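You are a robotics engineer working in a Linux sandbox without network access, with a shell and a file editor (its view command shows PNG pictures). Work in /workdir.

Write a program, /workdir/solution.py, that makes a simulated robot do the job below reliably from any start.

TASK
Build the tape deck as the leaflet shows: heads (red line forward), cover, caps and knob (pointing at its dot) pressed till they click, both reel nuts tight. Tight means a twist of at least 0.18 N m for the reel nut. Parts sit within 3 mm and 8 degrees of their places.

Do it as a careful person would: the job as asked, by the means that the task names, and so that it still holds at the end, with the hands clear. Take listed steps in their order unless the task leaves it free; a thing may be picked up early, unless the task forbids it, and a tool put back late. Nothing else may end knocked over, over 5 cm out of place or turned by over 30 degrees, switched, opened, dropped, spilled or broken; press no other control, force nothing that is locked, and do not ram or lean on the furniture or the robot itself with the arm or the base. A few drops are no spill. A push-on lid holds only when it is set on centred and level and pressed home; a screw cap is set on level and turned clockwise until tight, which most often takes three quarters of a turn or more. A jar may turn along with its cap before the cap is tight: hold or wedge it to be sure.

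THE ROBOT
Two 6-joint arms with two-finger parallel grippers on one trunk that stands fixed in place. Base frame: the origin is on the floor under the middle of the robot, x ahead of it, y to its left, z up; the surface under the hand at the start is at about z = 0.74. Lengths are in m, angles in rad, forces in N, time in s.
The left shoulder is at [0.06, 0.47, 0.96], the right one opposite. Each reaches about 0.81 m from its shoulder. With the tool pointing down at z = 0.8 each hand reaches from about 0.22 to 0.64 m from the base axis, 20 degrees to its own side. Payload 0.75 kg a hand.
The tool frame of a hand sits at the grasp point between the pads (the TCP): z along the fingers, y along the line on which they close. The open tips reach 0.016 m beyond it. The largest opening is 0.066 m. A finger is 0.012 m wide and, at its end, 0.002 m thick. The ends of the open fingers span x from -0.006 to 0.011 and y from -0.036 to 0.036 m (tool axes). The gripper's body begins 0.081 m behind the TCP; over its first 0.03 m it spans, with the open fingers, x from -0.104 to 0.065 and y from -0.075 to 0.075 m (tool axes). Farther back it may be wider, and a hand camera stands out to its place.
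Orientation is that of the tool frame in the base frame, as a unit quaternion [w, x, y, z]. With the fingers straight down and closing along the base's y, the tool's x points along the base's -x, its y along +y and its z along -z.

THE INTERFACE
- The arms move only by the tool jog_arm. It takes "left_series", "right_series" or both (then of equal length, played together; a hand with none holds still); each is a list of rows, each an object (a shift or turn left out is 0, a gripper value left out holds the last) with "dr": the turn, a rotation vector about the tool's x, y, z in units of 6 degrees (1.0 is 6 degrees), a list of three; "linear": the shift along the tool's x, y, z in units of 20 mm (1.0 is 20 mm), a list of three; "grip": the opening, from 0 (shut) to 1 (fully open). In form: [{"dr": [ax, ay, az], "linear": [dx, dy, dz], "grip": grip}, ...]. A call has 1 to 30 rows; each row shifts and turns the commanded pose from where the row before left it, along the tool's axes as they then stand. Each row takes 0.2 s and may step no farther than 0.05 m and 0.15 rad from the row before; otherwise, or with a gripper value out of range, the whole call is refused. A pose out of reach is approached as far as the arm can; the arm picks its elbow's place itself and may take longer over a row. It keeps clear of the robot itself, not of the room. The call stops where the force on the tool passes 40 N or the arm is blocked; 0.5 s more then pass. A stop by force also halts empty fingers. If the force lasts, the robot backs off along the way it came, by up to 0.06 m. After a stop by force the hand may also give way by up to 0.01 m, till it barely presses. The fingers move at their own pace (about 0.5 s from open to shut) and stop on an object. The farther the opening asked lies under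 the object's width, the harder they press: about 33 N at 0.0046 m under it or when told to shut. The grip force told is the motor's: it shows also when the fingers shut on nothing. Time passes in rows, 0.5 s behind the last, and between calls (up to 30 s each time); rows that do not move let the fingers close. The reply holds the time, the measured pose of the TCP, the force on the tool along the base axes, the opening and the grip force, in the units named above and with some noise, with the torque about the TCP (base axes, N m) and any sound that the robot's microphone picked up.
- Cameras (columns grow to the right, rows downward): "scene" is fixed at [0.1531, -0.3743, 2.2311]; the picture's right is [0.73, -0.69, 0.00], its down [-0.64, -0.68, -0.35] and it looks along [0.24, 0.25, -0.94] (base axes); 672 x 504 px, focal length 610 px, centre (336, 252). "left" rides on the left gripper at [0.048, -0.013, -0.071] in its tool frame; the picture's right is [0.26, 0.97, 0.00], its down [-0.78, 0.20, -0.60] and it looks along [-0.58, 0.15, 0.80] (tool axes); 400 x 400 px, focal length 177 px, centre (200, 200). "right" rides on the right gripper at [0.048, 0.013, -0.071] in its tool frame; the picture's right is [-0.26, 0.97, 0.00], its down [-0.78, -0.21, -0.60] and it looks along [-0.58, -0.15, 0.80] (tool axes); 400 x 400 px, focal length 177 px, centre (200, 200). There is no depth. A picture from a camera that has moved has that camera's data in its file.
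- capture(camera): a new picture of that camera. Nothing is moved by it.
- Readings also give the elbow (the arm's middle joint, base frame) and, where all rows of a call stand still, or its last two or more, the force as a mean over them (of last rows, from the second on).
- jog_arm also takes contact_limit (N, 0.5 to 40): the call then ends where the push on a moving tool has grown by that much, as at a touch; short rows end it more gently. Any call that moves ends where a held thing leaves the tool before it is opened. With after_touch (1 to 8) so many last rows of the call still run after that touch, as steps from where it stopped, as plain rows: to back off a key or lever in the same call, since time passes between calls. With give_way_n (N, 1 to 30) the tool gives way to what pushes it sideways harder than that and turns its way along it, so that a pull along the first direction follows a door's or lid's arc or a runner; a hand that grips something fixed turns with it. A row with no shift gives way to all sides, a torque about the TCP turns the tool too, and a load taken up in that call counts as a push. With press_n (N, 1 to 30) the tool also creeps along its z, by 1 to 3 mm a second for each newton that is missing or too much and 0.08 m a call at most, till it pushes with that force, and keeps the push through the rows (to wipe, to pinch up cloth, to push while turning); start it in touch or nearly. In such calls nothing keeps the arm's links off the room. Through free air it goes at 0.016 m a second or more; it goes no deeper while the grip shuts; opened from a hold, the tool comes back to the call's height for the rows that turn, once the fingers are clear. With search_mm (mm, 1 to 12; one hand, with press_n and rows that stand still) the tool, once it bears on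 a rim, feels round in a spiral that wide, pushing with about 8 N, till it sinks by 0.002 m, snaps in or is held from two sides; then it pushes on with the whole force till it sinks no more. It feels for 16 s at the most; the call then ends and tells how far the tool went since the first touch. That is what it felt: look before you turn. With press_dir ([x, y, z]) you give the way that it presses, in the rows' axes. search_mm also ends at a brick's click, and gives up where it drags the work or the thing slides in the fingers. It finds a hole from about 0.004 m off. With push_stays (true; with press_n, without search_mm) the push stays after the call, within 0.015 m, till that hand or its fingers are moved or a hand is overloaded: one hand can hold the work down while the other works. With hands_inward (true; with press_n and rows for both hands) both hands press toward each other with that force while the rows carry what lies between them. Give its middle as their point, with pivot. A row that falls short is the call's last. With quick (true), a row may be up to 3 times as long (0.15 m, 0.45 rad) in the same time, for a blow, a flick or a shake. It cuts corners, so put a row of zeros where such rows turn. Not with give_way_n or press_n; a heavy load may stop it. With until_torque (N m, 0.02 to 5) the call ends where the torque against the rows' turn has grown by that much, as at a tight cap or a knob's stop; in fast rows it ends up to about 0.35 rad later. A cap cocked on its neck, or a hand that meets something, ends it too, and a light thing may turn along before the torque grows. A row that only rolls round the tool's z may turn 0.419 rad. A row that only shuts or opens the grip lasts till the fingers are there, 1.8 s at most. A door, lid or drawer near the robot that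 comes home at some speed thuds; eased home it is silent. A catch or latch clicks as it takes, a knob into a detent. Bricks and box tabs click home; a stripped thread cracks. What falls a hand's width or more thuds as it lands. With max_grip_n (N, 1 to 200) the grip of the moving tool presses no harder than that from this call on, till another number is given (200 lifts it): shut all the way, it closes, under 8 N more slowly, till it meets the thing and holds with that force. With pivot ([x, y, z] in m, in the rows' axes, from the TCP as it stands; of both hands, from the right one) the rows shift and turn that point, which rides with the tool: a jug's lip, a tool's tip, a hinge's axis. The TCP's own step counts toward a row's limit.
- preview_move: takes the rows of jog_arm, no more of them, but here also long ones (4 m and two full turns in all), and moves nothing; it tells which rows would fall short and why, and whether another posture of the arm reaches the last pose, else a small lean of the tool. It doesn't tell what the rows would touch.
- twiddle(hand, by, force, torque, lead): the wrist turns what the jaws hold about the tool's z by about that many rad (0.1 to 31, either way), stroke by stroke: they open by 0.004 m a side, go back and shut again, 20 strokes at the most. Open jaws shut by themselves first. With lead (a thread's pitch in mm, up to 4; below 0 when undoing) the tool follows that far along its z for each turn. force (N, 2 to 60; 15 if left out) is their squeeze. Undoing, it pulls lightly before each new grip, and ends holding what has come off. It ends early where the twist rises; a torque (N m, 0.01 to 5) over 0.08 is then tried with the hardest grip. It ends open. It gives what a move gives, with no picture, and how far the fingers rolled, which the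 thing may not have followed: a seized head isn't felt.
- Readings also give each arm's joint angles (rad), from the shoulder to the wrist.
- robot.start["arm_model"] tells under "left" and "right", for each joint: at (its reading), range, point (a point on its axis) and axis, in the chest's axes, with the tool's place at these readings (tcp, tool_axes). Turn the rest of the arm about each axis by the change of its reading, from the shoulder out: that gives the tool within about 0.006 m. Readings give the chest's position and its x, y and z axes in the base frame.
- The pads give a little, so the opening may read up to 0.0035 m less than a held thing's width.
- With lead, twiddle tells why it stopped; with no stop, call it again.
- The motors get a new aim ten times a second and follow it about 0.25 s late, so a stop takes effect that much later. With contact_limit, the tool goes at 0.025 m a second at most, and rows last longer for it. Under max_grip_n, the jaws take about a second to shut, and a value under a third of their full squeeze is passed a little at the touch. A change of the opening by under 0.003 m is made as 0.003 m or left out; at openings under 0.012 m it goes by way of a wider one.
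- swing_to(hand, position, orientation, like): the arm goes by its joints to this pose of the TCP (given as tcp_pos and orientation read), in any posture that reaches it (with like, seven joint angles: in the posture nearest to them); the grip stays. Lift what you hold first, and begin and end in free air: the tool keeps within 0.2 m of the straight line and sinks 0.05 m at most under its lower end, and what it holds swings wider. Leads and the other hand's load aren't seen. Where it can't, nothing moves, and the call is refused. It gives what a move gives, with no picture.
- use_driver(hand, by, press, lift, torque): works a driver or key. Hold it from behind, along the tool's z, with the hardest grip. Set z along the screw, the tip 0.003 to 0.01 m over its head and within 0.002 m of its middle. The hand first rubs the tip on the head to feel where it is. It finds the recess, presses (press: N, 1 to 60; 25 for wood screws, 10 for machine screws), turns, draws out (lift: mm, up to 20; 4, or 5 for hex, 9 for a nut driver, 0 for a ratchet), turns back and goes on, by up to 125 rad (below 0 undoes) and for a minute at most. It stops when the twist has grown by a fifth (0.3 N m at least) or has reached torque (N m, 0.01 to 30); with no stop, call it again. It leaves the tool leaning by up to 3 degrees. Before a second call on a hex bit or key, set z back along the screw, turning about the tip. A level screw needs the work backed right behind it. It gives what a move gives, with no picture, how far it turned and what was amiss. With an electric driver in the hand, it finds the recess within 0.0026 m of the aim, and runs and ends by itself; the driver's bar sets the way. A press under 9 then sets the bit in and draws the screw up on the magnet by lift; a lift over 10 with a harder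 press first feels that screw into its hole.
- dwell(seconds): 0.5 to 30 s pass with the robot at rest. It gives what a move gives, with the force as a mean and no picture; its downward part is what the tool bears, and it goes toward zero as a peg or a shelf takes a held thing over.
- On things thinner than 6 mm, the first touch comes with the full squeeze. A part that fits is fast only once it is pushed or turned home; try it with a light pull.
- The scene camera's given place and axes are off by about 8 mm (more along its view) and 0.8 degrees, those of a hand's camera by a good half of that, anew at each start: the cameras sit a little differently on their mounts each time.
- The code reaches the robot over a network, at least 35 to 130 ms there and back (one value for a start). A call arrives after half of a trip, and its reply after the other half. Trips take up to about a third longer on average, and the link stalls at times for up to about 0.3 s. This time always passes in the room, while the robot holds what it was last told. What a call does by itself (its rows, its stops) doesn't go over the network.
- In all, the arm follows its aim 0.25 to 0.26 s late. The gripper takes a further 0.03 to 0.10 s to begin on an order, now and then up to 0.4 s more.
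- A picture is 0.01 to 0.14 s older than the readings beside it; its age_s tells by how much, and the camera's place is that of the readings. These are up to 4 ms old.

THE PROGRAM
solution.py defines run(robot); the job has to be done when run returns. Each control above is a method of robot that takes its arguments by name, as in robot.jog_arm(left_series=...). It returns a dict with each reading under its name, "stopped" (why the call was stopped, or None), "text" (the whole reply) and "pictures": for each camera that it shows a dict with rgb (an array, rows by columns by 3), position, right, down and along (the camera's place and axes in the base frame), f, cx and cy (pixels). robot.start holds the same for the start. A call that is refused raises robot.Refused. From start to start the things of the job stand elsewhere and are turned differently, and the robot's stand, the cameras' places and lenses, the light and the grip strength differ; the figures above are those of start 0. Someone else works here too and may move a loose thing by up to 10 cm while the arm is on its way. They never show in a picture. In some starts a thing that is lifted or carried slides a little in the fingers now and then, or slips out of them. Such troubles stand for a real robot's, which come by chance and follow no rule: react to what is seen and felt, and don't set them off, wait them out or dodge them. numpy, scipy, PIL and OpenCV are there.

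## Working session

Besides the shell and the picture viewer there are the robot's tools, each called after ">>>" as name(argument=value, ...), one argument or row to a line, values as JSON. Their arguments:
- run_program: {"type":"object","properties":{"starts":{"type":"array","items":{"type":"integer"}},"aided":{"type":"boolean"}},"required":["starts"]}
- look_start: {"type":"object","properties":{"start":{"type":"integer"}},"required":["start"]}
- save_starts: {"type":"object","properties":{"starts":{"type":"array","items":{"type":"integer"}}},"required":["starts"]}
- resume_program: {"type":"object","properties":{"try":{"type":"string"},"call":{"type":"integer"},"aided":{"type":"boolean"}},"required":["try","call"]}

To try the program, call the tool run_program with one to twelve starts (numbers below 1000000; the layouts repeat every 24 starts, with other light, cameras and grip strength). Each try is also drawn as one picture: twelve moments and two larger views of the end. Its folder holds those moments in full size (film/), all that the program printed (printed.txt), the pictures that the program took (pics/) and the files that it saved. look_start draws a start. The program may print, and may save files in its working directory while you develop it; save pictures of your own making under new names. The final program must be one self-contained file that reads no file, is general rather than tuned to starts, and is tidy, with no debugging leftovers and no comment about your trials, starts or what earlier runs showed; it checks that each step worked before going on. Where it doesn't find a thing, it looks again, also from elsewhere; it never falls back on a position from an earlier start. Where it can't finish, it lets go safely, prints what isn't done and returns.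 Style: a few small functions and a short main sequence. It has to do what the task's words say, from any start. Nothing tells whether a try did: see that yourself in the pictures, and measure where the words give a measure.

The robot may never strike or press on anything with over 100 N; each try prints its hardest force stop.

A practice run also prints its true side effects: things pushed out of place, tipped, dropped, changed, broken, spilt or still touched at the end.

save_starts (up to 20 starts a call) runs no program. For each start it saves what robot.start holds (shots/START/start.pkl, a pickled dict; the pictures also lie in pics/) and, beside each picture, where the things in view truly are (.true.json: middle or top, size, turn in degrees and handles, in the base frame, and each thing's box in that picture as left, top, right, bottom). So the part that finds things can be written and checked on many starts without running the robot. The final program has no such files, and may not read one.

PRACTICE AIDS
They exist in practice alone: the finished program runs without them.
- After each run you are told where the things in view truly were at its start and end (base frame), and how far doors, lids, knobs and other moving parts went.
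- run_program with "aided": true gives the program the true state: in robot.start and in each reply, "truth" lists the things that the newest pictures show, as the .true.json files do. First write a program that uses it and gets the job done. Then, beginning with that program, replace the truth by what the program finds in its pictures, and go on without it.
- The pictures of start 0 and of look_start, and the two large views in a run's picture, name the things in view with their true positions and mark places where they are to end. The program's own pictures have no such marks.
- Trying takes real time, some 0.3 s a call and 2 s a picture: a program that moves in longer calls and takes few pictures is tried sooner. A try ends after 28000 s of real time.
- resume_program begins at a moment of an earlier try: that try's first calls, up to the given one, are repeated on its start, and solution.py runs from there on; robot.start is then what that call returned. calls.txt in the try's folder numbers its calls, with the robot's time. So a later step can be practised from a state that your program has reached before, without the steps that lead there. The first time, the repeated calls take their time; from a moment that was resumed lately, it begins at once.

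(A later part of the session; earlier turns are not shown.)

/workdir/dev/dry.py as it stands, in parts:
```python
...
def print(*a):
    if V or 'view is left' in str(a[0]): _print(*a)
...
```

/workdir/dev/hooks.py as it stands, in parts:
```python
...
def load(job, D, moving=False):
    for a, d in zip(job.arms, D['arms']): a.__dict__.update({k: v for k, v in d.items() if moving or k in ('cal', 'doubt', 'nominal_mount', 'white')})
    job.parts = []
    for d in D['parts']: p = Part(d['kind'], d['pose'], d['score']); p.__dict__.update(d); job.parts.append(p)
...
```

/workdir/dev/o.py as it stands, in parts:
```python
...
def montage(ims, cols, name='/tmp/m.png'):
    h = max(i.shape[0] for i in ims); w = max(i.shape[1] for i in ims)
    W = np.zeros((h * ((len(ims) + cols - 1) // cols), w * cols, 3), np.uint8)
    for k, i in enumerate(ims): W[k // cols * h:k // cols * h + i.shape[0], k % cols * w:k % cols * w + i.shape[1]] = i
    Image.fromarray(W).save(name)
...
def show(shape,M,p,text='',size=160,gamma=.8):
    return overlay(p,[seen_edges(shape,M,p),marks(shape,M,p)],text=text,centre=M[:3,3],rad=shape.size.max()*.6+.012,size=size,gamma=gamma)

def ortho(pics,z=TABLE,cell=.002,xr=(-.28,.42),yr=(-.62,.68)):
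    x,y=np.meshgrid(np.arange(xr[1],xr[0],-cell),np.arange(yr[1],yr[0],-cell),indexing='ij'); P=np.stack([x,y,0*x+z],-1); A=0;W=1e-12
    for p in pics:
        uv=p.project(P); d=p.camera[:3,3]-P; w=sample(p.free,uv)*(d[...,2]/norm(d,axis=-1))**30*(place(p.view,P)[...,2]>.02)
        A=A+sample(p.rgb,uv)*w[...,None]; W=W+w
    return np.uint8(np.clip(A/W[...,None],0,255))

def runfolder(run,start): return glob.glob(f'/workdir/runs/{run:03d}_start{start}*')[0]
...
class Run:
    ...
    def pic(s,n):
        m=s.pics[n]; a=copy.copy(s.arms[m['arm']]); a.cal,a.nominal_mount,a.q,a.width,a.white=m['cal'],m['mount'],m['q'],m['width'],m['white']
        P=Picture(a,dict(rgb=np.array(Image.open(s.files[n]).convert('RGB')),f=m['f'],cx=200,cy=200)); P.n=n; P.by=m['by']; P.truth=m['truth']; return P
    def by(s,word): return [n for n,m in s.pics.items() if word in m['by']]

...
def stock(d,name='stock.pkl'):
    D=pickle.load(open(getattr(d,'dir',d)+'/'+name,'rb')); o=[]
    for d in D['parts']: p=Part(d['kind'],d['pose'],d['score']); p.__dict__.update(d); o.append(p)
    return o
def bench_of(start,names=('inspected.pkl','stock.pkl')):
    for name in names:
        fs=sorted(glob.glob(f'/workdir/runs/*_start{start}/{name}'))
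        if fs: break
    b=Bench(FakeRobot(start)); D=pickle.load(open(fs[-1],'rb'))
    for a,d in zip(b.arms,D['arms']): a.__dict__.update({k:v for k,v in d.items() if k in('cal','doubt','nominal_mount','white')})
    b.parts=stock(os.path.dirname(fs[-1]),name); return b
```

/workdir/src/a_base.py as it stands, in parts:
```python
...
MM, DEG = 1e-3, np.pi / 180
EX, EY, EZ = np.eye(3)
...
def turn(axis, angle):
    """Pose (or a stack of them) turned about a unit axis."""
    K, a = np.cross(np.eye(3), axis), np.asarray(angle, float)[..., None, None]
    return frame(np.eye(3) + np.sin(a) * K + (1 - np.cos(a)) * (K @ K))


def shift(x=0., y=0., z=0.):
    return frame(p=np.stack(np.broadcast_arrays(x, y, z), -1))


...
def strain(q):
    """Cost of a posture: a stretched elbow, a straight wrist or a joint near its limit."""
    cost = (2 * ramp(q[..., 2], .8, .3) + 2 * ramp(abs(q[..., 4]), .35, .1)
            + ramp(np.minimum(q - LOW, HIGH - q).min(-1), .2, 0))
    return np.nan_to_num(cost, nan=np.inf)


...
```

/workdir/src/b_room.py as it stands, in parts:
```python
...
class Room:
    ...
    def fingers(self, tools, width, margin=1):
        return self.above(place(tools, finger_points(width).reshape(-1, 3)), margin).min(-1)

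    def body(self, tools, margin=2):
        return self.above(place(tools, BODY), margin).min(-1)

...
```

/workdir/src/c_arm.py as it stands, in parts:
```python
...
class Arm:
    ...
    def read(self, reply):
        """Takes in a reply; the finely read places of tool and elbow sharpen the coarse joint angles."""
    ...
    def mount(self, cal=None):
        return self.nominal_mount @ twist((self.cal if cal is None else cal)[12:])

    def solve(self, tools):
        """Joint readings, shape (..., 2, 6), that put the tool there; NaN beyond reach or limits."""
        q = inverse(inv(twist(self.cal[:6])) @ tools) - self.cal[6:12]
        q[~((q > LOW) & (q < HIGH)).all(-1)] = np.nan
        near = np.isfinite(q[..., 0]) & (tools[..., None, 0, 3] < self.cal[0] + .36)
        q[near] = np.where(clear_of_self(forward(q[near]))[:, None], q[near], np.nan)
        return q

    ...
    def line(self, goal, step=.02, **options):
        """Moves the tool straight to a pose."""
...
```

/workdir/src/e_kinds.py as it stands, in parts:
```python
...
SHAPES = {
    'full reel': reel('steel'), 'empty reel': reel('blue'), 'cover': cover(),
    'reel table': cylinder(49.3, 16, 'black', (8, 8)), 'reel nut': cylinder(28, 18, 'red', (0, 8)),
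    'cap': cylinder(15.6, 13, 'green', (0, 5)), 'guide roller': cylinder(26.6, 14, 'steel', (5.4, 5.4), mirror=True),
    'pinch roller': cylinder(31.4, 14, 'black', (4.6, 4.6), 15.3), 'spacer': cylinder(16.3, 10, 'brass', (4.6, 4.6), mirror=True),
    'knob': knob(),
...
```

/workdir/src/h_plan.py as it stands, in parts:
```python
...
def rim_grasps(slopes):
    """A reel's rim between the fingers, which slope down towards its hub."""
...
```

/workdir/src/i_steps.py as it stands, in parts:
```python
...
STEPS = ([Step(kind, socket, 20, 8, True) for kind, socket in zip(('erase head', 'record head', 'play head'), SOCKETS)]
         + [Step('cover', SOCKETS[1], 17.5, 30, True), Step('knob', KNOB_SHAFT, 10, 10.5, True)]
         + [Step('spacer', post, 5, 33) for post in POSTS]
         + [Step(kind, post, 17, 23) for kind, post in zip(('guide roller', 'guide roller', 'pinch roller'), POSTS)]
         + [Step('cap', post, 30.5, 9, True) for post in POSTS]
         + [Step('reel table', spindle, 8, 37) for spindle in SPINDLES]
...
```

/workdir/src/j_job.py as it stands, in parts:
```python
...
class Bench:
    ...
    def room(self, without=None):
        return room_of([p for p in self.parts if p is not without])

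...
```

View /tmp/m.png

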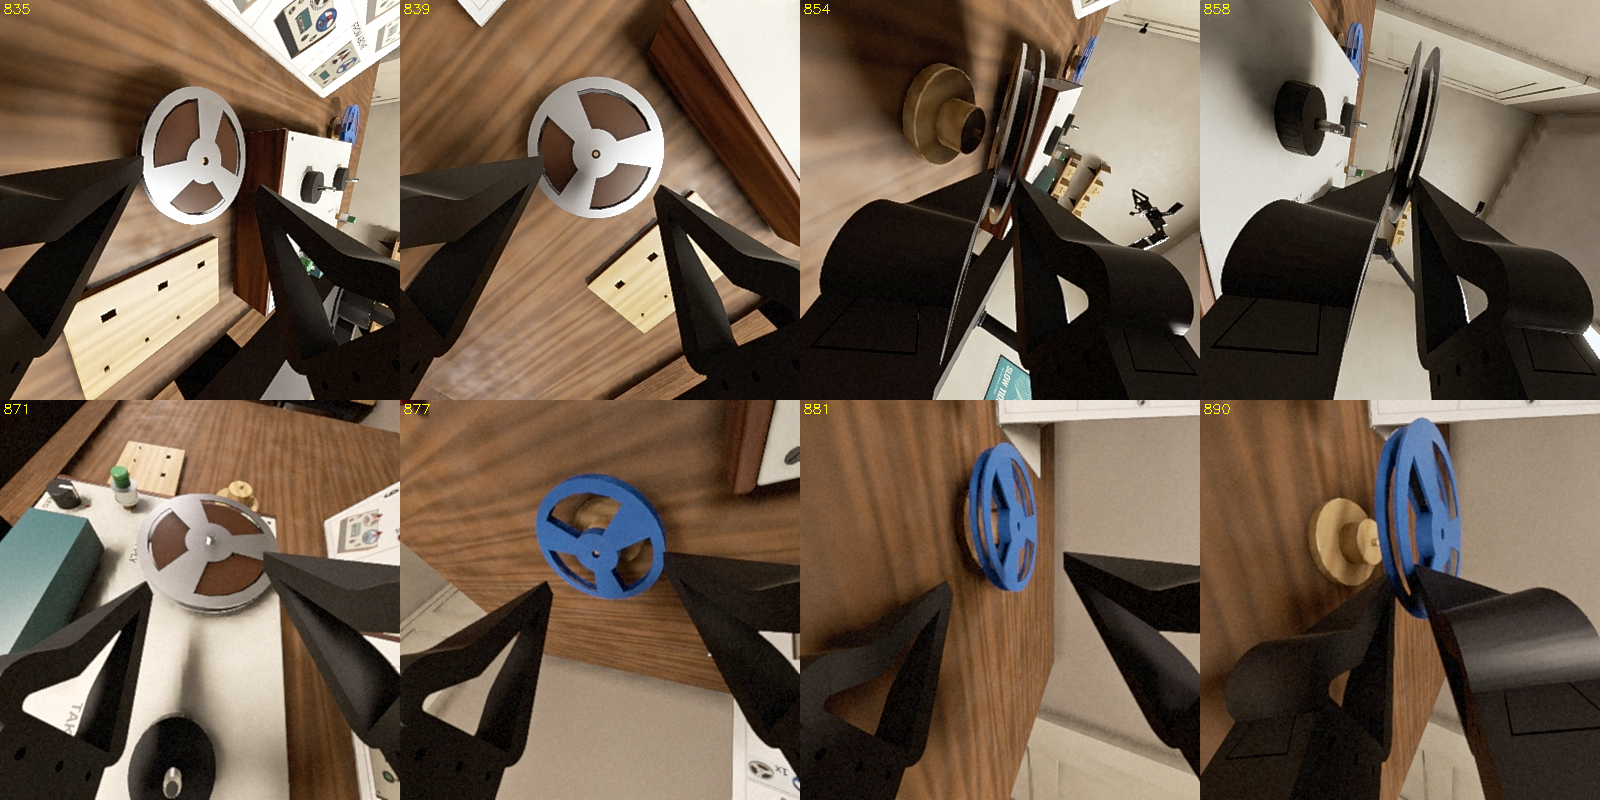

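```bash
cd /workdir && for s in 53 48; do echo; echo S $s; cut -c1-190 runs/021_start$s/dev.txt | grep -v "identify\|seek" | sed -n '/===== 16/,/===== 18/p' | awk '/TROUBLE/{t++} /=====/{t=0} t<3{print}' | grep -v "inspected.*score 0\.[0-4]"; done
```

```text
S 53
 718  1432 ===== 16 full reel
 726  1448 inspected full reel [128.83 291.36 -32.5 ] -> full reel [128.88 291.35 -32.5 ] up [0. 0. 1.] score 0.96
 726  1448 move left tool z [-0.01 -0.91 -0.42] x [ 1.   -0.01 -0.  ] way [0.01 0.91 0.42] cost 4.3
 728  1452 hover full reel score 0.63 moved [2.17 2.36 0.  ]
 737  1465 at grasp, miss in tool [ 0.82  0.04 -0.42  2.26  3.78  2.63]
 738  1466 gripped 13.299999999999999 of 18.8 miss in tool [ 0.76  1.6  -0.3  -5.6  -3.6   3.79]
 740  1467 gauge 0.32 was 0.13 shift [0.   2.08 0.04] turn [0.27 1.49 0.25]  w 11.8
 741  1469 TROUBLE no place for the full reel
 760  1504 inspected full reel [ 94.79 252.75 -32.5 ] -> full reel [ 95.82 253.59 -43.96] up [0.04 0.31 0.95] score 0.81
 766  1512 inspected full reel [ 95.82 253.59 -43.96] -> full reel [ 96.02 253.18 -42.39] up [-0.18  0.4   0.9 ] score 0.77
 766  1512 move left tool z [-0.22 -0.61 -0.76] x [ 0.88 -0.46  0.11] way [0.22 0.61 0.76] cost 4.7
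 768  1516 hover full reel score 0.49 moved [3.29 3.46 0.  ]
 775  1527 at grasp, miss in tool [ 0.52 -0.52 -1.37  0.48  5.83 -3.58]
 776  1528 gripped 13.299999999999999 of 18.8 miss in tool [-0.6  -1.26  0.03 -0.9   1.24 -4.84]
 778  1529 gauge 0.26 was 0.10 shift [-0.01  0.32  0.23] turn [-2.56  1.29  3.7 ]  w 11.8
 778  1529 next True [58. 80. 30.] up [0. 0. 1.] tool z [ 0.15 -0.99  0.03] cost 2.0
 780  1533 gauge 0.05 was -0.08 shift [-0.16  0.11  0.42] turn [ 0.41 -3.22 -2.8 ]  w 11.8
 784  1539 lined up True [-0.21 -0.05 27.24]
 785  1547 searched False [ 1.31  1.78 16.19] sank
 786  1550 pressed False [ 0.89  1.8  17.36]
 788  1551 gauge 0.28 was -0.07 shift [ 0.01 -2.85  0.32] turn [-4.23  1.12 -2.75]  w 11.8
 794  1560 lined up True [ 0.04 -0.1  25.3 ]
 796  1568 TROUBLE the part has slipped out of the fingers
 803  1577 inspected full reel [ 99.31 256.64 -42.39] -> full reel [ 97.78 263.27 -35.92] up [-0.7   0.71  0.1 ] score -0.04
2393  4653 ===== 17 empty reel
2399  4664 inspected empty reel [  95.98 -291.63  -32.5 ] -> empty reel [  95.98 -291.04  -32.5 ] up [0. 0. 1.] score 1.10
2399  4664 move right tool z [ 0.27  0.87 -0.42] x [-0.96  0.29 -0.  ] way [-0.27 -0.87  0.42] cost 5.0
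2401  4669 hover empty reel score 0.90 moved [-0.52 -0.22  0.  ]
2406  4676 at grasp, miss in tool [-1.24 -0.31 -1.4   4.6  -6.16  3.84]
2407  4677 gripped 15.6 of 18.8 miss in tool [ -2.25   2.04  -1.2   -8.04 -11.76   2.22]
2409  4679 gauge 0.63 was 0.24 shift [-0.35  0.48  0.  ] turn [-2.34  0.32  3.27]  w 11.0
2409  4679 next True [ 58. -80.  33.] up [0. 0. 1.] tool z [0.27 0.96 0.03] cost 3.2
2412  4687 gauge 0.58 was 0.52 shift [-0.05  0.41 -0.06] turn [ 0.13 -0.53 -0.72]  w 11.0
2416  4693 lined up True [ 0.17  0.34 26.29]
2417  4711 searched False [ 4.46  1.91 13.34] None
2418  4714 pressed False [ 4.54  2.3  13.5 ]
2426  4729 examined empty reel [ 3.47 -0.34  6.66  0.    0.    0.  ] score 0.08
2426  4729 TROUBLE it is not at its place
2433  4739 inspected empty reel [ 58. -80.  22.] -> empty reel [  81.24 -105.44   28.64] up [-0.38 -0.14  0.91] score 0.94
2433  4739 move right tool z [ 0.61 -0.31 -0.73] x [0.58 0.8  0.14] way [-0.61  0.31  0.73] cost 5.4
2435  4741 hover empty reel score 0.81 moved [0.12 0.22 0.  ]
2441  4751 at grasp, miss in tool [-1.74 -0.7   1.28 -0.71 -5.76 -3.53]
2442  4752 gripped 10.6 of 18.8 miss in tool [-1.02 -0.29  1.32 -3.   -1.47 -6.13]
2444  4753 gauge 0.25 was 0.08 shift [-0.05  1.05  0.31] turn [-2.97 -2.35  4.81]  w 10.6
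2444  4753 next True [ 58. -80.  33.] up [0. 0. 1.] tool z [0.22 0.98 0.02] cost 3.2
2447  4763 gauge 0.37 was 0.18 shift [ 0.73 -1.12 -0.12] turn [-0.98  2.43  3.22]  w 10.6
2451  4769 lined up True [-0.47  0.44 26.24]
2452  4788 searched False [-0.16 -9.81 -1.84] None
2460  4803 examined empty reel [-0.16  3.4   4.34  0.    0.    0.  ] score -0.06
2460  4803 TROUBLE it is not at its place
2466  4811 inspected empty reel [ 58. -80.  22.] -> empty reel [ 69.36 -85.75   6.  ] up [0. 0. 1.] score -0.03
2478  4831 inspected empty reel [  26.93 -104.84   21.95] -> empty reel [  27.81 -104.26   18.38] up [ 0.   -0.19  0.98] score 0.96
2484  4841 inspected empty reel [  27.81 -104.26   18.38] -> empty reel [  27.68 -104.4    18.66] up [ 0.08 -0.17  0.98] score 0.97
2484  4841 move right tool z [ 0.33 -0.66 -0.68] x [-0.94 -0.3  -0.16] way [-0.33  0.66  0.68] cost 9.3
2486  4848 hover empty reel score 0.89 moved [0.1  1.31 0.  ]
2491  4856 at grasp, miss in tool [-0.16  0.77 -1.5  -0.96  3.2   0.58]
2492  4856 gripped 19.0 of 24.6 miss in tool [-0.85 -2.69 -1.49 16.9  -1.4   2.98]
2530  4925 ===== 18 reel nut

S 48
4263  7737 ===== 16 full reel
4270  7752 inspected full reel [ 90.97 273.6  -32.5 ] -> full reel [ 90.58 273.21 -32.5 ] up [0. 0. 1.] score 0.98
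4270  7752 move left tool z [ 0.27 -0.86 -0.42] x [ 0.95  0.3  -0.  ] way [-0.27  0.86  0.42] cost 4.8
4272  7757 hover full reel score 0.64 moved [-0.01  0.69  0.  ]
4277  7764 at grasp, miss in tool [-0.35 -0.06 -0.48  0.08  1.9  -0.8 ]
4278  7765 gripped 16.1 of 18.8 miss in tool [ 1.02  1.58 -0.52 -4.56  5.56 -3.32]
4280  7768 TROUBLE the fingers did not close on it properly
4287  7780 inspected full reel [ 90.57 273.9  -32.5 ] -> full reel [ 91.32 272.64 -32.5 ] up [0. 0. 1.] score 0.94
4287  7780 move left tool z [ 0.19 -0.89 -0.42] x [ 0.98  0.21 -0.  ] way [-0.19  0.89  0.42] cost 5.6
4289  7784 hover full reel score 0.65 moved [-0.21  0.77  0.  ]
4296  7794 at grasp, miss in tool [-0.47  0.83  0.18  0.02  0.67  0.68]
4297  7795 gripped 16.0 of 18.8 miss in tool [ 1.27  3.64 -0.23 -5.72  1.37 -0.06]
4299  7799 TROUBLE the fingers did not close on it properly
4306  7811 inspected full reel [ 91.11 273.41 -32.5 ] -> full reel [ 91.87 274.08 -32.5 ] up [0. 0. 1.] score 0.92
4306  7811 move left tool z [ 0.52 -0.7  -0.48] x [ 0.8  0.6 -0. ] way [-0.52  0.7   0.48] cost 5.8
4308  7815 hover full reel score 0.64 moved [-1.31  0.    0.  ]
4313  7822 at grasp, miss in tool [ 0.46 -0.36 -0.4  -2.3  -2.06  5.44]
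4314  7823 gripped 14.6 of 20.4 miss in tool [  0.65   2.4    0.03 -11.62  -4.3    2.13]
4316  7825 gauge 0.17 was 0.11 shift [-0.2  -1.07  0.45] turn [0.65 1.5  0.97]  w 11.6
4316  7825 next True [58. 80. 33.] up [0. 0. 1.] tool z [ 0.23 -0.97  0.08] cost 4.4
4318  7827 gauge 0.04 was -0.03 shift [0.29 0.09 0.05] turn [1.93 0.11 2.09]  w 11.6
4324  7837 lined up True [ 0.4  -0.61 26.07]
4325  7848 searched False [-2.49  4.75 12.08] sank
4332  7858 examined full reel [1.75 4.85 5.33 0.   0.   0.  ] score -0.00
5380  9635 ===== 17 empty reel
5386  9646 inspected empty reel [ 131.77 -286.73  -32.5 ] -> empty reel [ 132.   -286.24  -32.5 ] up [0. 0. 1.] score 1.04
5386  9646 move right tool z [ 0.5   0.75 -0.42] x [ 0.83 -0.56 -0.  ] way [-0.5  -0.75  0.42] cost 4.6
5388  9650 hover empty reel score 0.60 moved [-3.93 -4.34  0.  ]
5394  9660 at grasp, miss in tool [ 0.18 -0.96 -1.31 -2.27  3.14 -6.99]
5395  9661 gripped 13.0 of 18.8 miss in tool [ 1.8  -2.38 -0.89  3.62  5.48 -7.37]
5397  9662 gauge 0.25 was 0.13 shift [-0.54  0.68  0.07] turn [ 2.62 -1.18 -4.49]  w 11.2
5397  9662 next True [ 58. -80.  30.] up [0. 0. 1.] tool z [0.28 0.96 0.02] cost 2.0
5399  9665 gauge 0.19 was 0.15 shift [ 0.45 -0.1   0.14] turn [ 0.64 -0.71 -0.73]  w 11.2
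5405  9674 lined up True [ 0.25 -0.04 27.08]
5406  9692 searched False [ 3.54 -7.86  6.73] None
5413  9703 examined empty reel [ 4.37 -2.54 14.54  0.    0.    0.  ] score 0.06
5413  9703 TROUBLE it is not at its place
5431  9732 inspected empty reel [ 80.63 -94.35  22.41] -> empty reel [ 80.9  -95.39  29.31] up [-0.28  0.32  0.9 ] score 0.88
5437  9736 inspected empty reel [ 80.9  -95.39  29.31] -> empty reel [ 81.13 -95.87  29.55] up [-0.21 -0.4   0.89] score 0.95
5437  9736 move right tool z [ 0.59 -0.23 -0.77] x [-0.49 -0.86 -0.12] way [-0.59  0.23  0.77] cost 4.9
5439  9743 hover empty reel score 0.54 moved [-0.89  0.58  0.  ]
5444  9750 at grasp, miss in tool [ 1.    0.91 -0.2  -3.5   2.84 -0.33]
5445  9751 gripped 16.400000000000002 of 18.8 miss in tool [-0.6  -4.35 -0.7   5.12 -2.5   1.47]
5447  9754 TROUBLE the fingers did not close on it properly
5454  9762 inspected empty reel [ 80.23 -95.28  29.55] -> empty reel [ 83.81 -96.49  27.84] up [ 0.34 -0.27  0.9 ] score 0.97
5454  9762 move right tool z [ 0.47  0.79 -0.38] x [-0.67  0.61  0.43] way [-0.47 -0.79  0.38] cost 5.6
5457  9771 hover empty reel score 0.75 moved [-0.64  2.09  0.  ]
5465  9783 at grasp, miss in tool [-0.37 -0.17 -0.68 -0.34 -7.01  5.03]
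5466  9784 gripped 10.3 of 18.8 miss in tool [-0.18  0.37 -0.34  3.03 -4.98 -2.27]
5468  9786 gauge 0.17 was 0.05 shift [ 0.29  0.2  -0.04] turn [-4.16  1.6   4.7 ]  w 10.3
5468  9786 next True [ 58.  -80.   24.5] up [0. 0. 1.] tool z [ 0.03  1.   -0.  ] cost 1.4
5470  9788 gauge 0.25 was 0.23 shift [ 0.15 -0.35 -0.06] turn [-0.17  0.15  0.71]  w 10.3
5476  9797 lined up True [ 0.1  -0.09 26.3 ]
5477  9817 searched False [  4.92 -11.92  -6.59] None
5484  9827 examined empty reel [ 0.13 -1.78  0.22  0.    0.    0.  ] score -0.17
6440 11411 ===== 18 reel nut
```

```bash
cd /workdir && export OMP_NUM_THREADS=1 && cat > /tmp/a.py <<'E'
exec(open('dev/o.py').read())
for s in (54,50,53):
  b=bench_of(s); b.parts=stock(runfolder(21,s),'after15.pkl')
  for k,arm in zip((16,17),b.arms):
    st=STEPS[k]; part=[p for p in b.parts if p.kind==st.kind][0]; room=b.room(part)
    print(s,st.kind,'shoulder',arm.cal[:3],'stand',part.middle)
    for slope in (-4,3):
      g=rim_grasps([0]).frames
      for side in (0,1):
        out=[]
        for a in range(40,150,10):
            M=shift(z=.008)@st.goal@turn(EZ,a*DEG*arm.side)@shift(-.055)@turn(EY,slope*DEG)@shift(.055)@g[side]
            q=arm.solve(M[None])[0]; c=strain(q).min()
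            out.append('%3d:%s %3.0f %3.0f'%(a,'--- ' if np.isinf(c) else '%.1f '%c,room.fingers(M[None],.017)[0]*1e3,room.body(M[None])[0]*1e3))
        print('  sl',slope,'cam',('up' if (g[side]@arm.mount())[2,3]>0 else 'dn'),' | '.join(out))
E
python3 /tmp/a.py
```

```text
54 full reel shoulder [-0.365  0.621  0.144] stand [ 0.102  0.272 -0.032]
  sl -4 cam dn  40:0.0  -47 -53 |  50:0.0  -34 -51 |  60:0.0  -10  -3 |  70:0.0   -4  10 |  80:0.2    0  22 |  90:0.6    0  22 | 100:---    0  22 | 110:---   -4  22 | 120:---  -10  22 | 130:---  -10  22 | 140:---  -10 -19
  sl -4 cam up  40:0.0  -47 -53 |  50:0.0  -34  -6 |  60:0.0  -10  -4 |  70:0.0   -4  10 |  80:0.2    0  22 |  90:0.6    0  22 | 100:---    0  22 | 110:---   -4  22 | 120:---  -10  22 | 130:---  -10 -12 | 140:---  -10 -62
  sl 3 cam dn  40:0.0  -40 -40 |  50:0.0  -26  11 |  60:0.0   -3  11 |  70:0.0    2  22 |  80:0.0    5  34 |  90:0.2    8  34 | 100:0.9    5  34 | 110:---    2  34 | 120:---    2  34 | 130:---    2  34 | 140:---    2  10
  sl 3 cam up  40:0.0  -40 -40 |  50:0.0   -3   7 |  60:0.0   -3  23 |  70:0.0    2  23 |  80:0.0    5  34 |  90:0.3    8  34 | 100:1.0    5  34 | 110:---    2  34 | 120:---    2  34 | 130:---    2   5 | 140:---    2 -34
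54 empty reel shoulder [-0.359 -0.322  0.146] stand [ 0.176 -0.27  -0.032]
  sl -4 cam up  40:---  -47 -53 |  50:0.8  -35  -6 |  60:0.5  -10  10 |  70:0.4   -4  10 |  80:0.5    0  22 |  90:0.9    4  22 | 100:---    0  22 | 110:---   -4  22 | 120:---   -4  22 | 130:---   -4 -12 | 140:---   -4 -30
  sl -4 cam dn  40:---  -47 -53 |  50:0.9  -35 -51 |  60:0.5  -10  -3 |  70:0.4   -4  10 |  80:0.6    0  22 |  90:0.9    4  22 | 100:---    0  22 | 110:---   -4  22 | 120:---  -10  22 | 130:---  -10  22 | 140:---  -10  22
  sl 3 cam up  40:0.3  -40 -40 |  50:0.0  -23   7 |  60:0.0   -3  23 |  70:0.0    5  23 |  80:0.0    5  34 |  90:0.4    8  34 | 100:0.9    5  34 | 110:---    2  34 | 120:---    2  34 | 130:---    2   5 | 140:---    2 -39
  sl 3 cam dn  40:0.4  -40 -40 |  50:0.0  -27  11 |  60:0.0   -3  11 |  70:0.0    2  22 |  80:0.0    5  34 |  90:0.4    8  34 | 100:0.9    5  34 | 110:---    5  34 | 120:---    2  34 | 130:---    2  34 | 140:---    2  34
50 full reel shoulder [-0.517  0.467  0.147] stand [ 0.177  0.285 -0.032]
  sl -4 cam dn  40:0.0  -48 -53 |  50:0.0  -48 -51 |  60:0.2  -10  -3 |  70:0.6   -4  22 |  80:---    0  22 |  90:---    0  22 | 100:---    0  22 | 110:---   -4  22 | 120:---  -10  22 | 130:---  -10  22 | 140:---  -10  22
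  sl -4 cam up  40:0.0  -48 -53 |  50:0.0  -34  -6 |  60:0.2  -10  -4 |  70:0.6   -4  22 |  80:---    0  22 |  90:---    0  22 | 100:---    0  22 | 110:---   -4  22 | 120:---  -10  22 | 130:---  -10  22 | 140:---  -10  22
  sl 3 cam dn  40:0.0  -40 -40 |  50:0.0  -27  11 |  60:0.0   -3  11 |  70:0.2    2  34 |  80:0.8    5  34 |  90:---    8  34 | 100:---    5  34 | 110:---    2  34 | 120:---    2  34 | 130:---    2  34 | 140:---    2  34
  sl 3 cam up  40:0.0  -40 -40 |  50:0.0   -3   7 |  60:0.0   -3  34 |  70:0.3    2  34 |  80:0.9    5  34 |  90:---    8  34 | 100:---    5  34 | 110:---    2  34 | 120:---    2  34 | 130:---    2  34 | 140:---    2  34
50 empty reel shoulder [-0.52  -0.466  0.146] stand [ 0.14  -0.311 -0.032]
  sl -4 cam up  40:0.0  -48 -53 |  50:0.0  -35  -6 |  60:0.2  -10  10 |  70:0.7   -4  10 |  80:---    0  22 |  90:---    4  22 | 100:---    0  22 | 110:---   -4  22 | 120:---   -4  22 | 130:---   -4  22 | 140:---   -4 -19
  sl -4 cam dn  40:0.0  -48 -53 |  50:0.0  -35 -51 |  60:0.2  -10  -3 |  70:0.6   -4  10 |  80:---    0  22 |  90:---    4  22 | 100:---    0  22 | 110:---   -4  22 | 120:---  -10  22 | 130:---  -10  22 | 140:---  -10 -19
  sl 3 cam up  40:0.0  -41 -40 |  50:0.0   -3   7 |  60:0.0   -3  22 |  70:0.3    5  23 |  80:1.0    5  34 |  90:---    8  34 | 100:---    5  34 | 110:---    2  34 | 120:---    2  34 | 130:---    2  34 | 140:---    2 -34
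  sl 3 cam dn  40:0.0  -41 -40 |  50:0.0  -27  11 |  60:0.0   -3  11 |  70:0.3    2  22 |  80:0.9    5  34 |  90:---    8  34 | 100:---    5  34 | 110:---    5  34 | 120:---    2  34 | 130:---    2  34 | 140:---    2  10
53 full reel shoulder [-0.357  0.62   0.147] stand [ 0.129  0.291 -0.032]
  sl -4 cam dn  40:0.0  -48 -53 |  50:0.0  -48 -51 |  60:0.0  -10  -3 |  70:0.0   -4  10 |  80:0.2    0  22 |  90:0.5    0  22 | 100:---    0  22 | 110:---   -4  22 | 120:---  -10  22 | 130:---  -10  22 | 140:---  -10 -19
  sl -4 cam up  40:0.0  -48 -53 |  50:0.0  -35  -6 |  60:0.0  -10  -4 |  70:0.0   -4  22 |  80:0.2    0  22 |  90:0.6    0  22 | 100:---    0  22 | 110:---   -4  22 | 120:---  -10  22 | 130:---  -10  22 | 140:---  -10 -19
  sl 3 cam dn  40:0.0  -40 -40 |  50:0.0  -27  11 |  60:0.0   -3  11 |  70:0.0    2  23 |  80:0.0    5  34 |  90:0.2    8  34 | 100:0.8    5  34 | 110:---    2  34 | 120:---    2  34 | 130:---    2  34 | 140:---    2  10
  sl 3 cam up  40:0.0  -40 -40 |  50:0.0   -3   7 |  60:0.0   -3  23 |  70:0.0    2  34 |  80:0.0    5  34 |  90:0.3    8  34 | 100:0.9    5  34 | 110:---    2  34 | 120:---    2  34 | 130:---    2  34 | 140:---    2   5
53 empty reel shoulder [-0.371 -0.323  0.146] stand [ 0.096 -0.292 -0.032]
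  sl -4 cam up  40:---  -48 -53 |  50:0.7  -35  -6 |  60:0.4  -10  10 |  70:0.4   -4  10 |  80:0.5    0  22 |  90:0.9    4  22 | 100:---    0  22 | 110:---   -4  22 | 120:---   -4  22 | 130:---   -4 -12 | 140:---   -4 -13
  sl -4 cam dn  40:---  -48 -53 |  50:0.7  -35 -51 |  60:0.5  -10  -3 |  70:0.4   -4  10 |  80:0.5    0  22 |  90:0.9    4  22 | 100:---    0  22 | 110:---   -4  22 | 120:---  -10  22 | 130:---  -10  22 | 140:---  -10  22
  sl 3 cam up  40:0.2  -40 -40 |  50:0.0   -3   7 |  60:0.0   -3  22 |  70:0.0    5  23 |  80:0.0    5  34 |  90:0.4    8  34 | 100:0.9    5  34 | 110:---    2  34 | 120:---    2  34 | 130:---    2   5 | 140:---    2   5
  sl 3 cam dn  40:0.2  -40 -40 |  50:0.0  -27  11 |  60:0.0   -3  11 |  70:0.0    2  23 |  80:0.0    5  34 |  90:0.4    8  34 | 100:0.9    5  34 | 110:---    5  34 | 120:---    2  34 | 130:---    2  34 | 140:---    2  34
```

```bash
cd /workdir && cut -c1-200 runs/021_start48/dev.txt | grep -v "identify" | sed -n '/===== 3 /,/===== 4 /p' | head -8;  cut -c1-200 runs/021_start48/dev.txt | grep -v "identify" | sed -n '/===== 9 /,/===== 10 /p' | head -24; for s in 48 50 53 54; do echo S$s; grep -h "stopped in\|blocked\|thud" runs/021_start$s/jog.txt | grep -v "search_mm\|until_torque" | cut -c1-330 | head -7; done
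```

```text
 279   530 ===== 3 cover
 289   551 inspected cover [ 67.94 530.37 -57.  ] -> cover [ 68.05 529.02 -57.  ] up [0. 0. 1.] score 1.43
 289   551 move left tool z [ 0. -0. -1.] x [-0.98  0.18 -0.  ] way [0. 0. 1.] cost 3.0
 291   555 hover cover score 1.87 moved [0.63 0.07 0.  ]
 299   567 at grasp, miss in tool [-0.28 -0.11 -1.19  0.38 -3.8  -3.43]
 300   569 gripped 46.0 of 48.0 miss in tool [ 0.37 -0.17 -0.62  0.28  1.79 -0.18]
 302   570 gauge 1.57 was 1.30 shift [ 0.7   0.04 -0.22] turn [-0.    0.56  0.  ]  w 46.0
 302   570 next False [-278.94  -10.    -57.  ] up [0. 0. 1.] tool z [-0.  0. -1.] cost 2.9
3247  5778 ===== 9 guide roller
3256  5799 inspected guide roller [  95.85 -489.76  -67.5 ] -> guide roller [  94.42 -490.73  -67.5 ] up [0. 0. 1.] score 1.10
3256  5799 move right tool z [ 0.05 -0.12 -0.99] x [ 0.37 -0.92  0.13] way [0. 0. 1.] cost 0.2
3259  5810 hover guide roller score 1.34 moved [ 1.32 -0.44  0.  ]
3263  5816 at grasp, miss in tool [ 0.25  0.6  -0.34 -0.94  0.85  5.99]
3264  5817 gripped 24.1 of 26.6 miss in tool [ 0.06  1.26  0.65 -5.17  0.7   6.38]
3266  5818 gauge 0.68 was 0.59 shift [-0.5   0.03  1.02] turn [ 0.   -1.72  0.  ]  w 24.1
3266  5818 next True [ -40. -138.   17.] up [0. 0. 1.] tool z [ 0.02 -0.13 -0.99] cost 0.1
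3268  5822 gauge 0.32 was 0.23 shift [-0.76  0.03  0.96] turn [ 0.   -1.65  0.  ]  w 24.1
3272  5828 lined up True [ 0.56 -0.05 28.47]
3273  5847 searched False [ 1.14 -0.43  1.91] None
3280  5857 examined guide roller [ 0.29 -0.19  0.91  0.    0.    0.  ] score 0.38
3280  5857 TROUBLE it is not at its place
3286  5867 inspected guide roller [ -40. -138.   17.] -> guide roller [ -30.98 -142.21    7.  ] up [0. 0. 1.] score 0.17
3292  5876 seek guide roller 3 [115  39  14] 0.81 [ 110 -138   13] 0.37 [316 -46 -61] 0.35 [-49  15  13] 0.33 [ 159 -397  -43] 0.26 [ 111 -113   13] 0.26
3298  5884 inspected guide roller [115.53  39.36  14.91] -> guide roller [124.04  43.8    5.52] up [-0.42  0.73  0.55] score 0.32
3304  5895 inspected guide roller [ 110.16 -138.51   13.36] -> guide roller [ 125.88 -146.65   12.07] up [0.01 0.98 0.2 ] score 0.35
3304  5895 TROUBLE no view of that place
3323  5934 seek guide roller 8 [124 277 -15] 0.49 [129 135  13] 0.46 [ 111 -136   13] 0.43 [105 232 -59] 0.37 [ 96 132  13] 0.36 [  41 -151   13] 0.34
3331  5952 inspected guide roller [124.16 277.08 -15.37] -> guide roller [127.63 259.86 -19.5 ] up [0. 0. 1.] score 0.24
3337  5962 inspected guide roller [129.74 135.83  13.36] -> guide roller [127.97 147.96   2.64] up [ 0.84  0.52 -0.17] score 0.35
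3346  5983 inspected guide roller [ 111.69 -136.93   13.36] -> guide roller [ 123.13 -146.81    2.2 ] up [0.76 0.1  0.65] score 0.33
3353  5995 inspected guide roller [105.46 232.84 -59.59] -> guide roller [121.8  218.51 -56.09] up [-0.3   0.95  0.08] score 0.38
3390  6056 seek guide roller 18 [-252  191  -61] 0.37 [110 156  13] 0.34 [-137  -67   14] 0.31 [  18 -144   13] 0.31 [-61  30  13] 0.27 [-241  515  -61] 0.25
S48
311 587.5 l grip 1   q [-1234   943   979    -9  1221  2429] tip [-278.05  -10.3   -45.56] w 58.0 F [-0.3, 2.0, 0.5] T [-0.03, -0.03, -0.01] G 0.0 | left joints allow a turn about the tool's z of: [0.524, -5.411] / heard: thud
6556 11672.8 l grip 1   q [  258  -732  1896  -212  1230 -2705] tip [-196.39  544.76  373.83] w 66.0 F [0.3, 1.0, 1.2] T [0.02, 0.05, -0.02] G 0.0 | left joints allow a turn about the tool's z of: [5.76, -0.349] / heard: thud
6557 11676.8 l follow 17   q [ -375   860   925  -584   831 -2745] tip [131.48 189.85  72.59] w 66.0 F [-4.8, 1.6, 0.1] T [-0.01, 0.02, 0.02] G 0.1 | left joints allow a turn about the tool's z of: [5.76, -0.175] / heard: thud
6788 12140.3 l grip 1   q [  317  -762  1923  -282  1222 -2626] tip [-201.69  545.    374.34] w 65.8 F [-0.4, 0.4, -0.3] T [-0.04, 0.0, -0.01] G 0.0 | left joints allow a turn about the tool's z of: [5.585, -0.349] / heard: thud, thud
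7102 12788.6 r follow 28  stopped in row 16 (right hand): the force on the tool passed its limit at 44 N (the readings are from after the stop); the commanded pose is now the measured one q [ 586  725 1240   68  758 -146] tip [ 33.62 -75.86  19.47] w 38.2 F [-0.7, -0.9, -1.1] T [-0.01, 0.06, 0.01] G 0.0 | right joints allow a tu
7105 12793.3 r grip 1  stopped in row 1 (right hand): the force on the tool passed its limit at 52 N (the readings are from after the stop); the commanded pose is now the measured one q [  513   859   983   472  1141 -1100] tip [  9.96 -51.81  24.46] w 25.1 F [0.4, 0.6, -0.6] T [0.02, 0.06, 0.01] G 0.1 | right joints allow a tur
7106 12794.6 r follow 6  stopped in row 4 (right hand): the force on the tool passed its limit at 46 N (the readings are from after the stop); the commanded pose is now the measured one q [  501   872   957   467  1152 -1089] tip [ 17.47 -56.6   24.68] w 23.5 F [-7.0, -5.8, 6.6] T [-0.18, -0.35, -0.43] G 0.2 | right joints allow
S50
1013 1902.7 l follow 3  stopped in row 3 (left hand): the force on the tool passed its limit at 40 N (the readings are from after the stop); the commanded pose is now the measured one q [ -514   892   929  -398   709 -2505] tip [57.67 80.93 45.82] w 26.5 F [1.3, -0.5, 1.0] T [0.09, -0.01, 0.0] G 33.4 | left joints allow a turn a
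S53
S54
928 1719.8 r follow 6  stopped in row 5 (right hand): the force on the tool passed its limit at 47 N (the readings are from after the stop); the commanded pose is now the measured one q [  381   680  1653 -1096   563  -208] tip [ 183.27 -223.15  -31.39] w 30.0 F [-0.2, -0.1, 2.2] T [0.15, 0.31, 0.07] G 0.1 | right joints allow a
```

```bash
cd /workdir && export OMP_NUM_THREADS=1 && for s in 53 54; do echo S$s; grep -h "short\|reach\|itself" runs/021_start$s/jog.txt | cut -c1-520 | sed 's/right joints allow[^/]*\///' | head -5; done; python3 - <<'E'
exec(open('dev/o.py').read())
ims=[]
for s in (54,53):
    r=Run(21,s); ps=[r.pic(n) for n in r.by('look<survey')]
    im=ortho(ps,xr=(-.34,.42),yr=(-.8,.8)); 
    for x in (-.2,-.25,-.3): cv2.line(im,(0,int((.42-x)/.002)),(30,int((.42-x)/.002)),(255,0,0),1)
    ims.append(im)
r=Run(21,48)
ims.append(np.hstack([show(SHAPES['guide roller'],STEPS[9].goal,r.pic(n),size=380) for n in (3278,3280)]))
montage(ims,2)
E
```

```text
S53
292 576.9 r follow 18   q [1112  165 2258 -258  580  -51] tip [-194.64  -29.89   -4.03] w 65.7 F [0.0, 0.4, 0.5] T [-0.05, 0.0, 0.01] G 0.1 | right hand out of reach, approached as far as the arm can: row 9 (row 9: the arm would meet the robot's body; short by 0.001 m and 0.087 rad) / right joints allow a turn about the tool's z of: [2.967, -2.967]
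293 577.7 r follow 10   q [1112  165 2259 -258  580  -51] tip [-194.76  -30.03   -4.15] w 65.7 F [1.1, -0.1, 1.1] T [0.0, 0.05, 0.02] G 0.0 | right hand out of reach, approached as far as the arm can: row 1 (row 1: the arm would meet the robot's body; short by 0.002 m and 0.122 rad) / right joints allow a turn about the tool's z of: [2.967, -2.967]
294 578.5 r follow 10   q [1112  165 2259 -258  579  -51] tip [-194.86  -30.14   -4.29] w 65.7 F [-0.1, -0.5, 2.3] T [-0.05, 0.0, 0.03] G 0.0 | right hand out of reach, approached as far as the arm can: row 1 (row 1: the arm would meet the robot's body; short by 0.003 m and 0.122 rad) / right joints allow a turn about the tool's z of: [2.967, -2.967]
295 579.3 r follow 10   q [1112  165 2259 -258  579  -51] tip [-194.96  -30.24   -4.37] w 65.7 F [0.0, 0.4, 1.3] T [-0.02, 0.03, -0.01] G 0.1 | right hand out of reach, approached as far as the arm can: row 1 (row 1: the arm would meet the robot's body; short by 0.003 m and 0.122 rad) / right joints allow a turn about the tool's z of: [2.967, -2.967]
296 580.2 r follow 18   q [1113  165 2260 -258  579  -50] tip [-195.11  -30.32   -4.45] w 65.7 F [0.1, -0.9, 1.6] T [-0.02, 0.03, -0.01] G 0.0 | right hand out of reach, approached as far as the arm can: row 1 (row 1: the arm would meet the robot's body; short by 0.002 m and 0.14 rad) / right joints allow a turn about the tool's z of: [2.967, -2.967]
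S54
421 787.4 r follow 17   q [1301  533 1681 -287  583  646] tip [-191.08  163.12   -5.2 ] w 65.4 F [0.5, -0.6, 1.0] T [0.03, -0.05, 0.04] G 0.1 | right hand out of reach, approached as far as the arm can: row 14 (row 14: the arm would meet the robot's body; short by 0.007 m and 0.052 rad) / right joints allow a turn about the tool's z of: [1.222, 0.0]
422 788.2 r follow 4   q [1301  533 1681 -287  583  646] tip [-191.18  162.84   -5.48] w 65.4 F [0.1, 0.6, 1.5] T [0.02, 0.02, 0.03] G 0.0 | right hand out of reach, approached as far as the arm can: row 1 (row 1: the arm would meet the robot's body; short by 0.013 m and 0.105 rad) / right joints allow a turn about the tool's z of: [1.222, 0.0]
423 789.0 r follow 4   q [1301  534 1681 -287  584  646] tip [-191.3   162.84   -5.9 ] w 65.4 F [0.8, 0.7, -0.2] T [0.01, 0.02, 0.05] G 0.1 | right hand out of reach, approached as far as the arm can: row 1 (row 1: the arm would meet the robot's body; short by 0.012 m and 0.105 rad) / right joints allow a turn about the tool's z of: [1.222, 0.0]
424 789.8 r follow 4   q [1301  534 1682 -287  584  646] tip [-191.48  162.51   -6.26] w 65.4 F [0.8, 1.4, 0.4] T [-0.01, -0.05, 0.04] G 0.1 | right hand out of reach, approached as far as the arm can: row 1 (row 1: the arm would meet the robot's body; short by 0.013 m and 0.105 rad) / right joints allow a turn about the tool's z of: [1.222, 0.0]
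425 794.7 r follow 22   q [1207  424 1909   16  354 2707] tip [-188.26  135.03   -4.61] w 65.4 F [0.2, -0.5, 0.6] T [0.0, -0.01, 0.01] G 0.0 | right hand out of reach, approached as far as the arm can: row 21 (row 21: the arm would meet the robot's body; short by 0.02 m and 0.07 rad) / right joints allow a turn about the tool's z of: [0.349, -5.76]Traceback (most recent call last):
  File "<stdin>", line 5, in <module>
  File "<string>", line 62, in ortho
TypeError: 'float' object is not subscriptable
```

View /tmp/m.png

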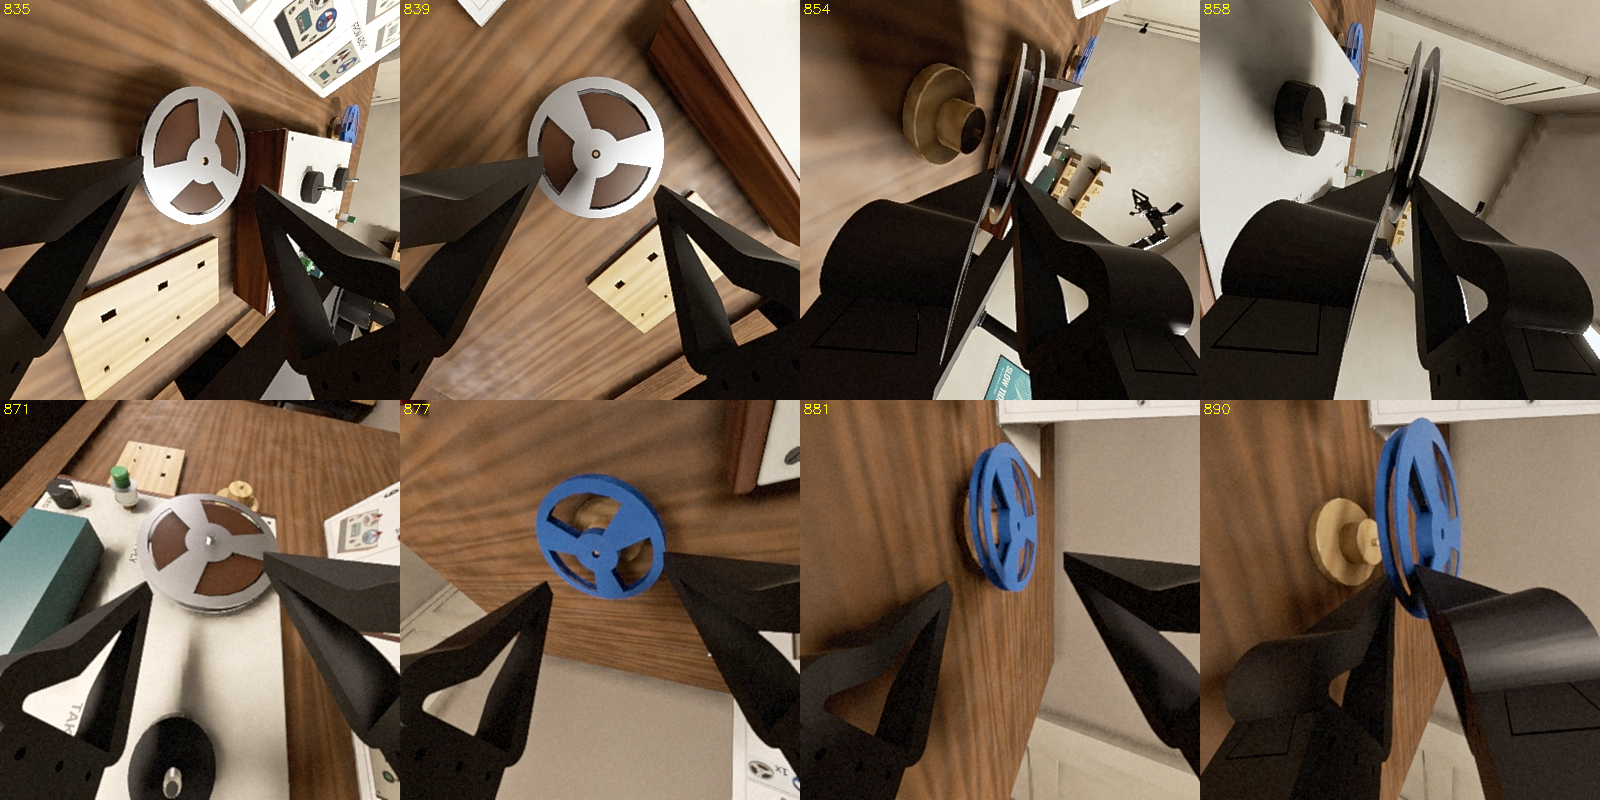

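```bash
cd /workdir && export OMP_NUM_THREADS=1 && cat dev/exp3.py | head -30; python3 - <<'E'
exec(open('dev/o.py').read())
ims=[]
for s in (48,50,53):
    r=Run(20,s); ps=[r.pic(n) for n in r.by('look<survey')]
    im=ortho(ps,xr=(-.34,.42),yr=(-.8,.8)); 
    for x in (-.2,-.25,-.3): cv2.line(im,(0,int((.42-x)/.002)),(130,int((.42-x)/.002)),(255,0,0),1)
    ims.append(im)
r=Run(21,48)
ims.append(np.hstack([show(SHAPES['guide roller'],STEPS[9].goal,r.pic(n),size=380) for n in (3278,3280)]))
montage(ims,2)
D=pickle.load(open('dev/selfcol.pkl','rb')); print(type(D),len(D),D[0] if isinstance(D,list) else D.keys())
E
```

```text
import re
def run(robot):
    left, right = arms = Arm(robot, 'left'), Arm(robot, 'right')
    D = quick(arms, 14, 28); arm = right
    room = Room(DECK + LEAFLET + [block((-300, 300), (-700, 700), -45)])
    rng = np.random.default_rng(0); out = []
    try:
        left.park(room)
        for j4 in (0, 1.2, -1.2):
            arm.travel(np.array([0, -.2, 2.0, j4, .9, 0]), room)
            n = 0
            while n < 160:
                q = np.r_[rng.uniform(-1.2, 1.3), rng.uniform(-.7, .9), rng.uniform(1.9, 3.0), np.clip(j4 + rng.uniform(-1.2, 1.2), -2.9, 2.9), rng.uniform(.25, 1.65), rng.uniform(-2.9, 2.9)]
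                M = forward(q); p = M[:3, 3] + arm.shoulder
                if M[2, 2] > -.3 or not .74 < p[2] < .95 or p[0] < .15 or norm(M[:2, 3]) > .33: continue
                n += 1
                path = arm.q + (1 - np.linspace(1, 0, 25)[:, None] ** 1.5) * (q - arm.q); P = forward(path); rows = []
                for A, B in zip(P, P[1:]):
                    x = untwist(inv(A) @ B); rows.append({'linear': (x[:3] / .02).tolist(), 'dr': (x[3:] / (6 * DEG)).tolist()})
                out.append((path, robot.preview_move(right_series=rows)['text']))
    finally:
        pickle.dump(out, open('prev.pkl', 'wb'))Traceback (most recent call last):
  File "<stdin>", line 11, in <module>
AttributeError: 'tuple' object has no attribute 'keys'
```

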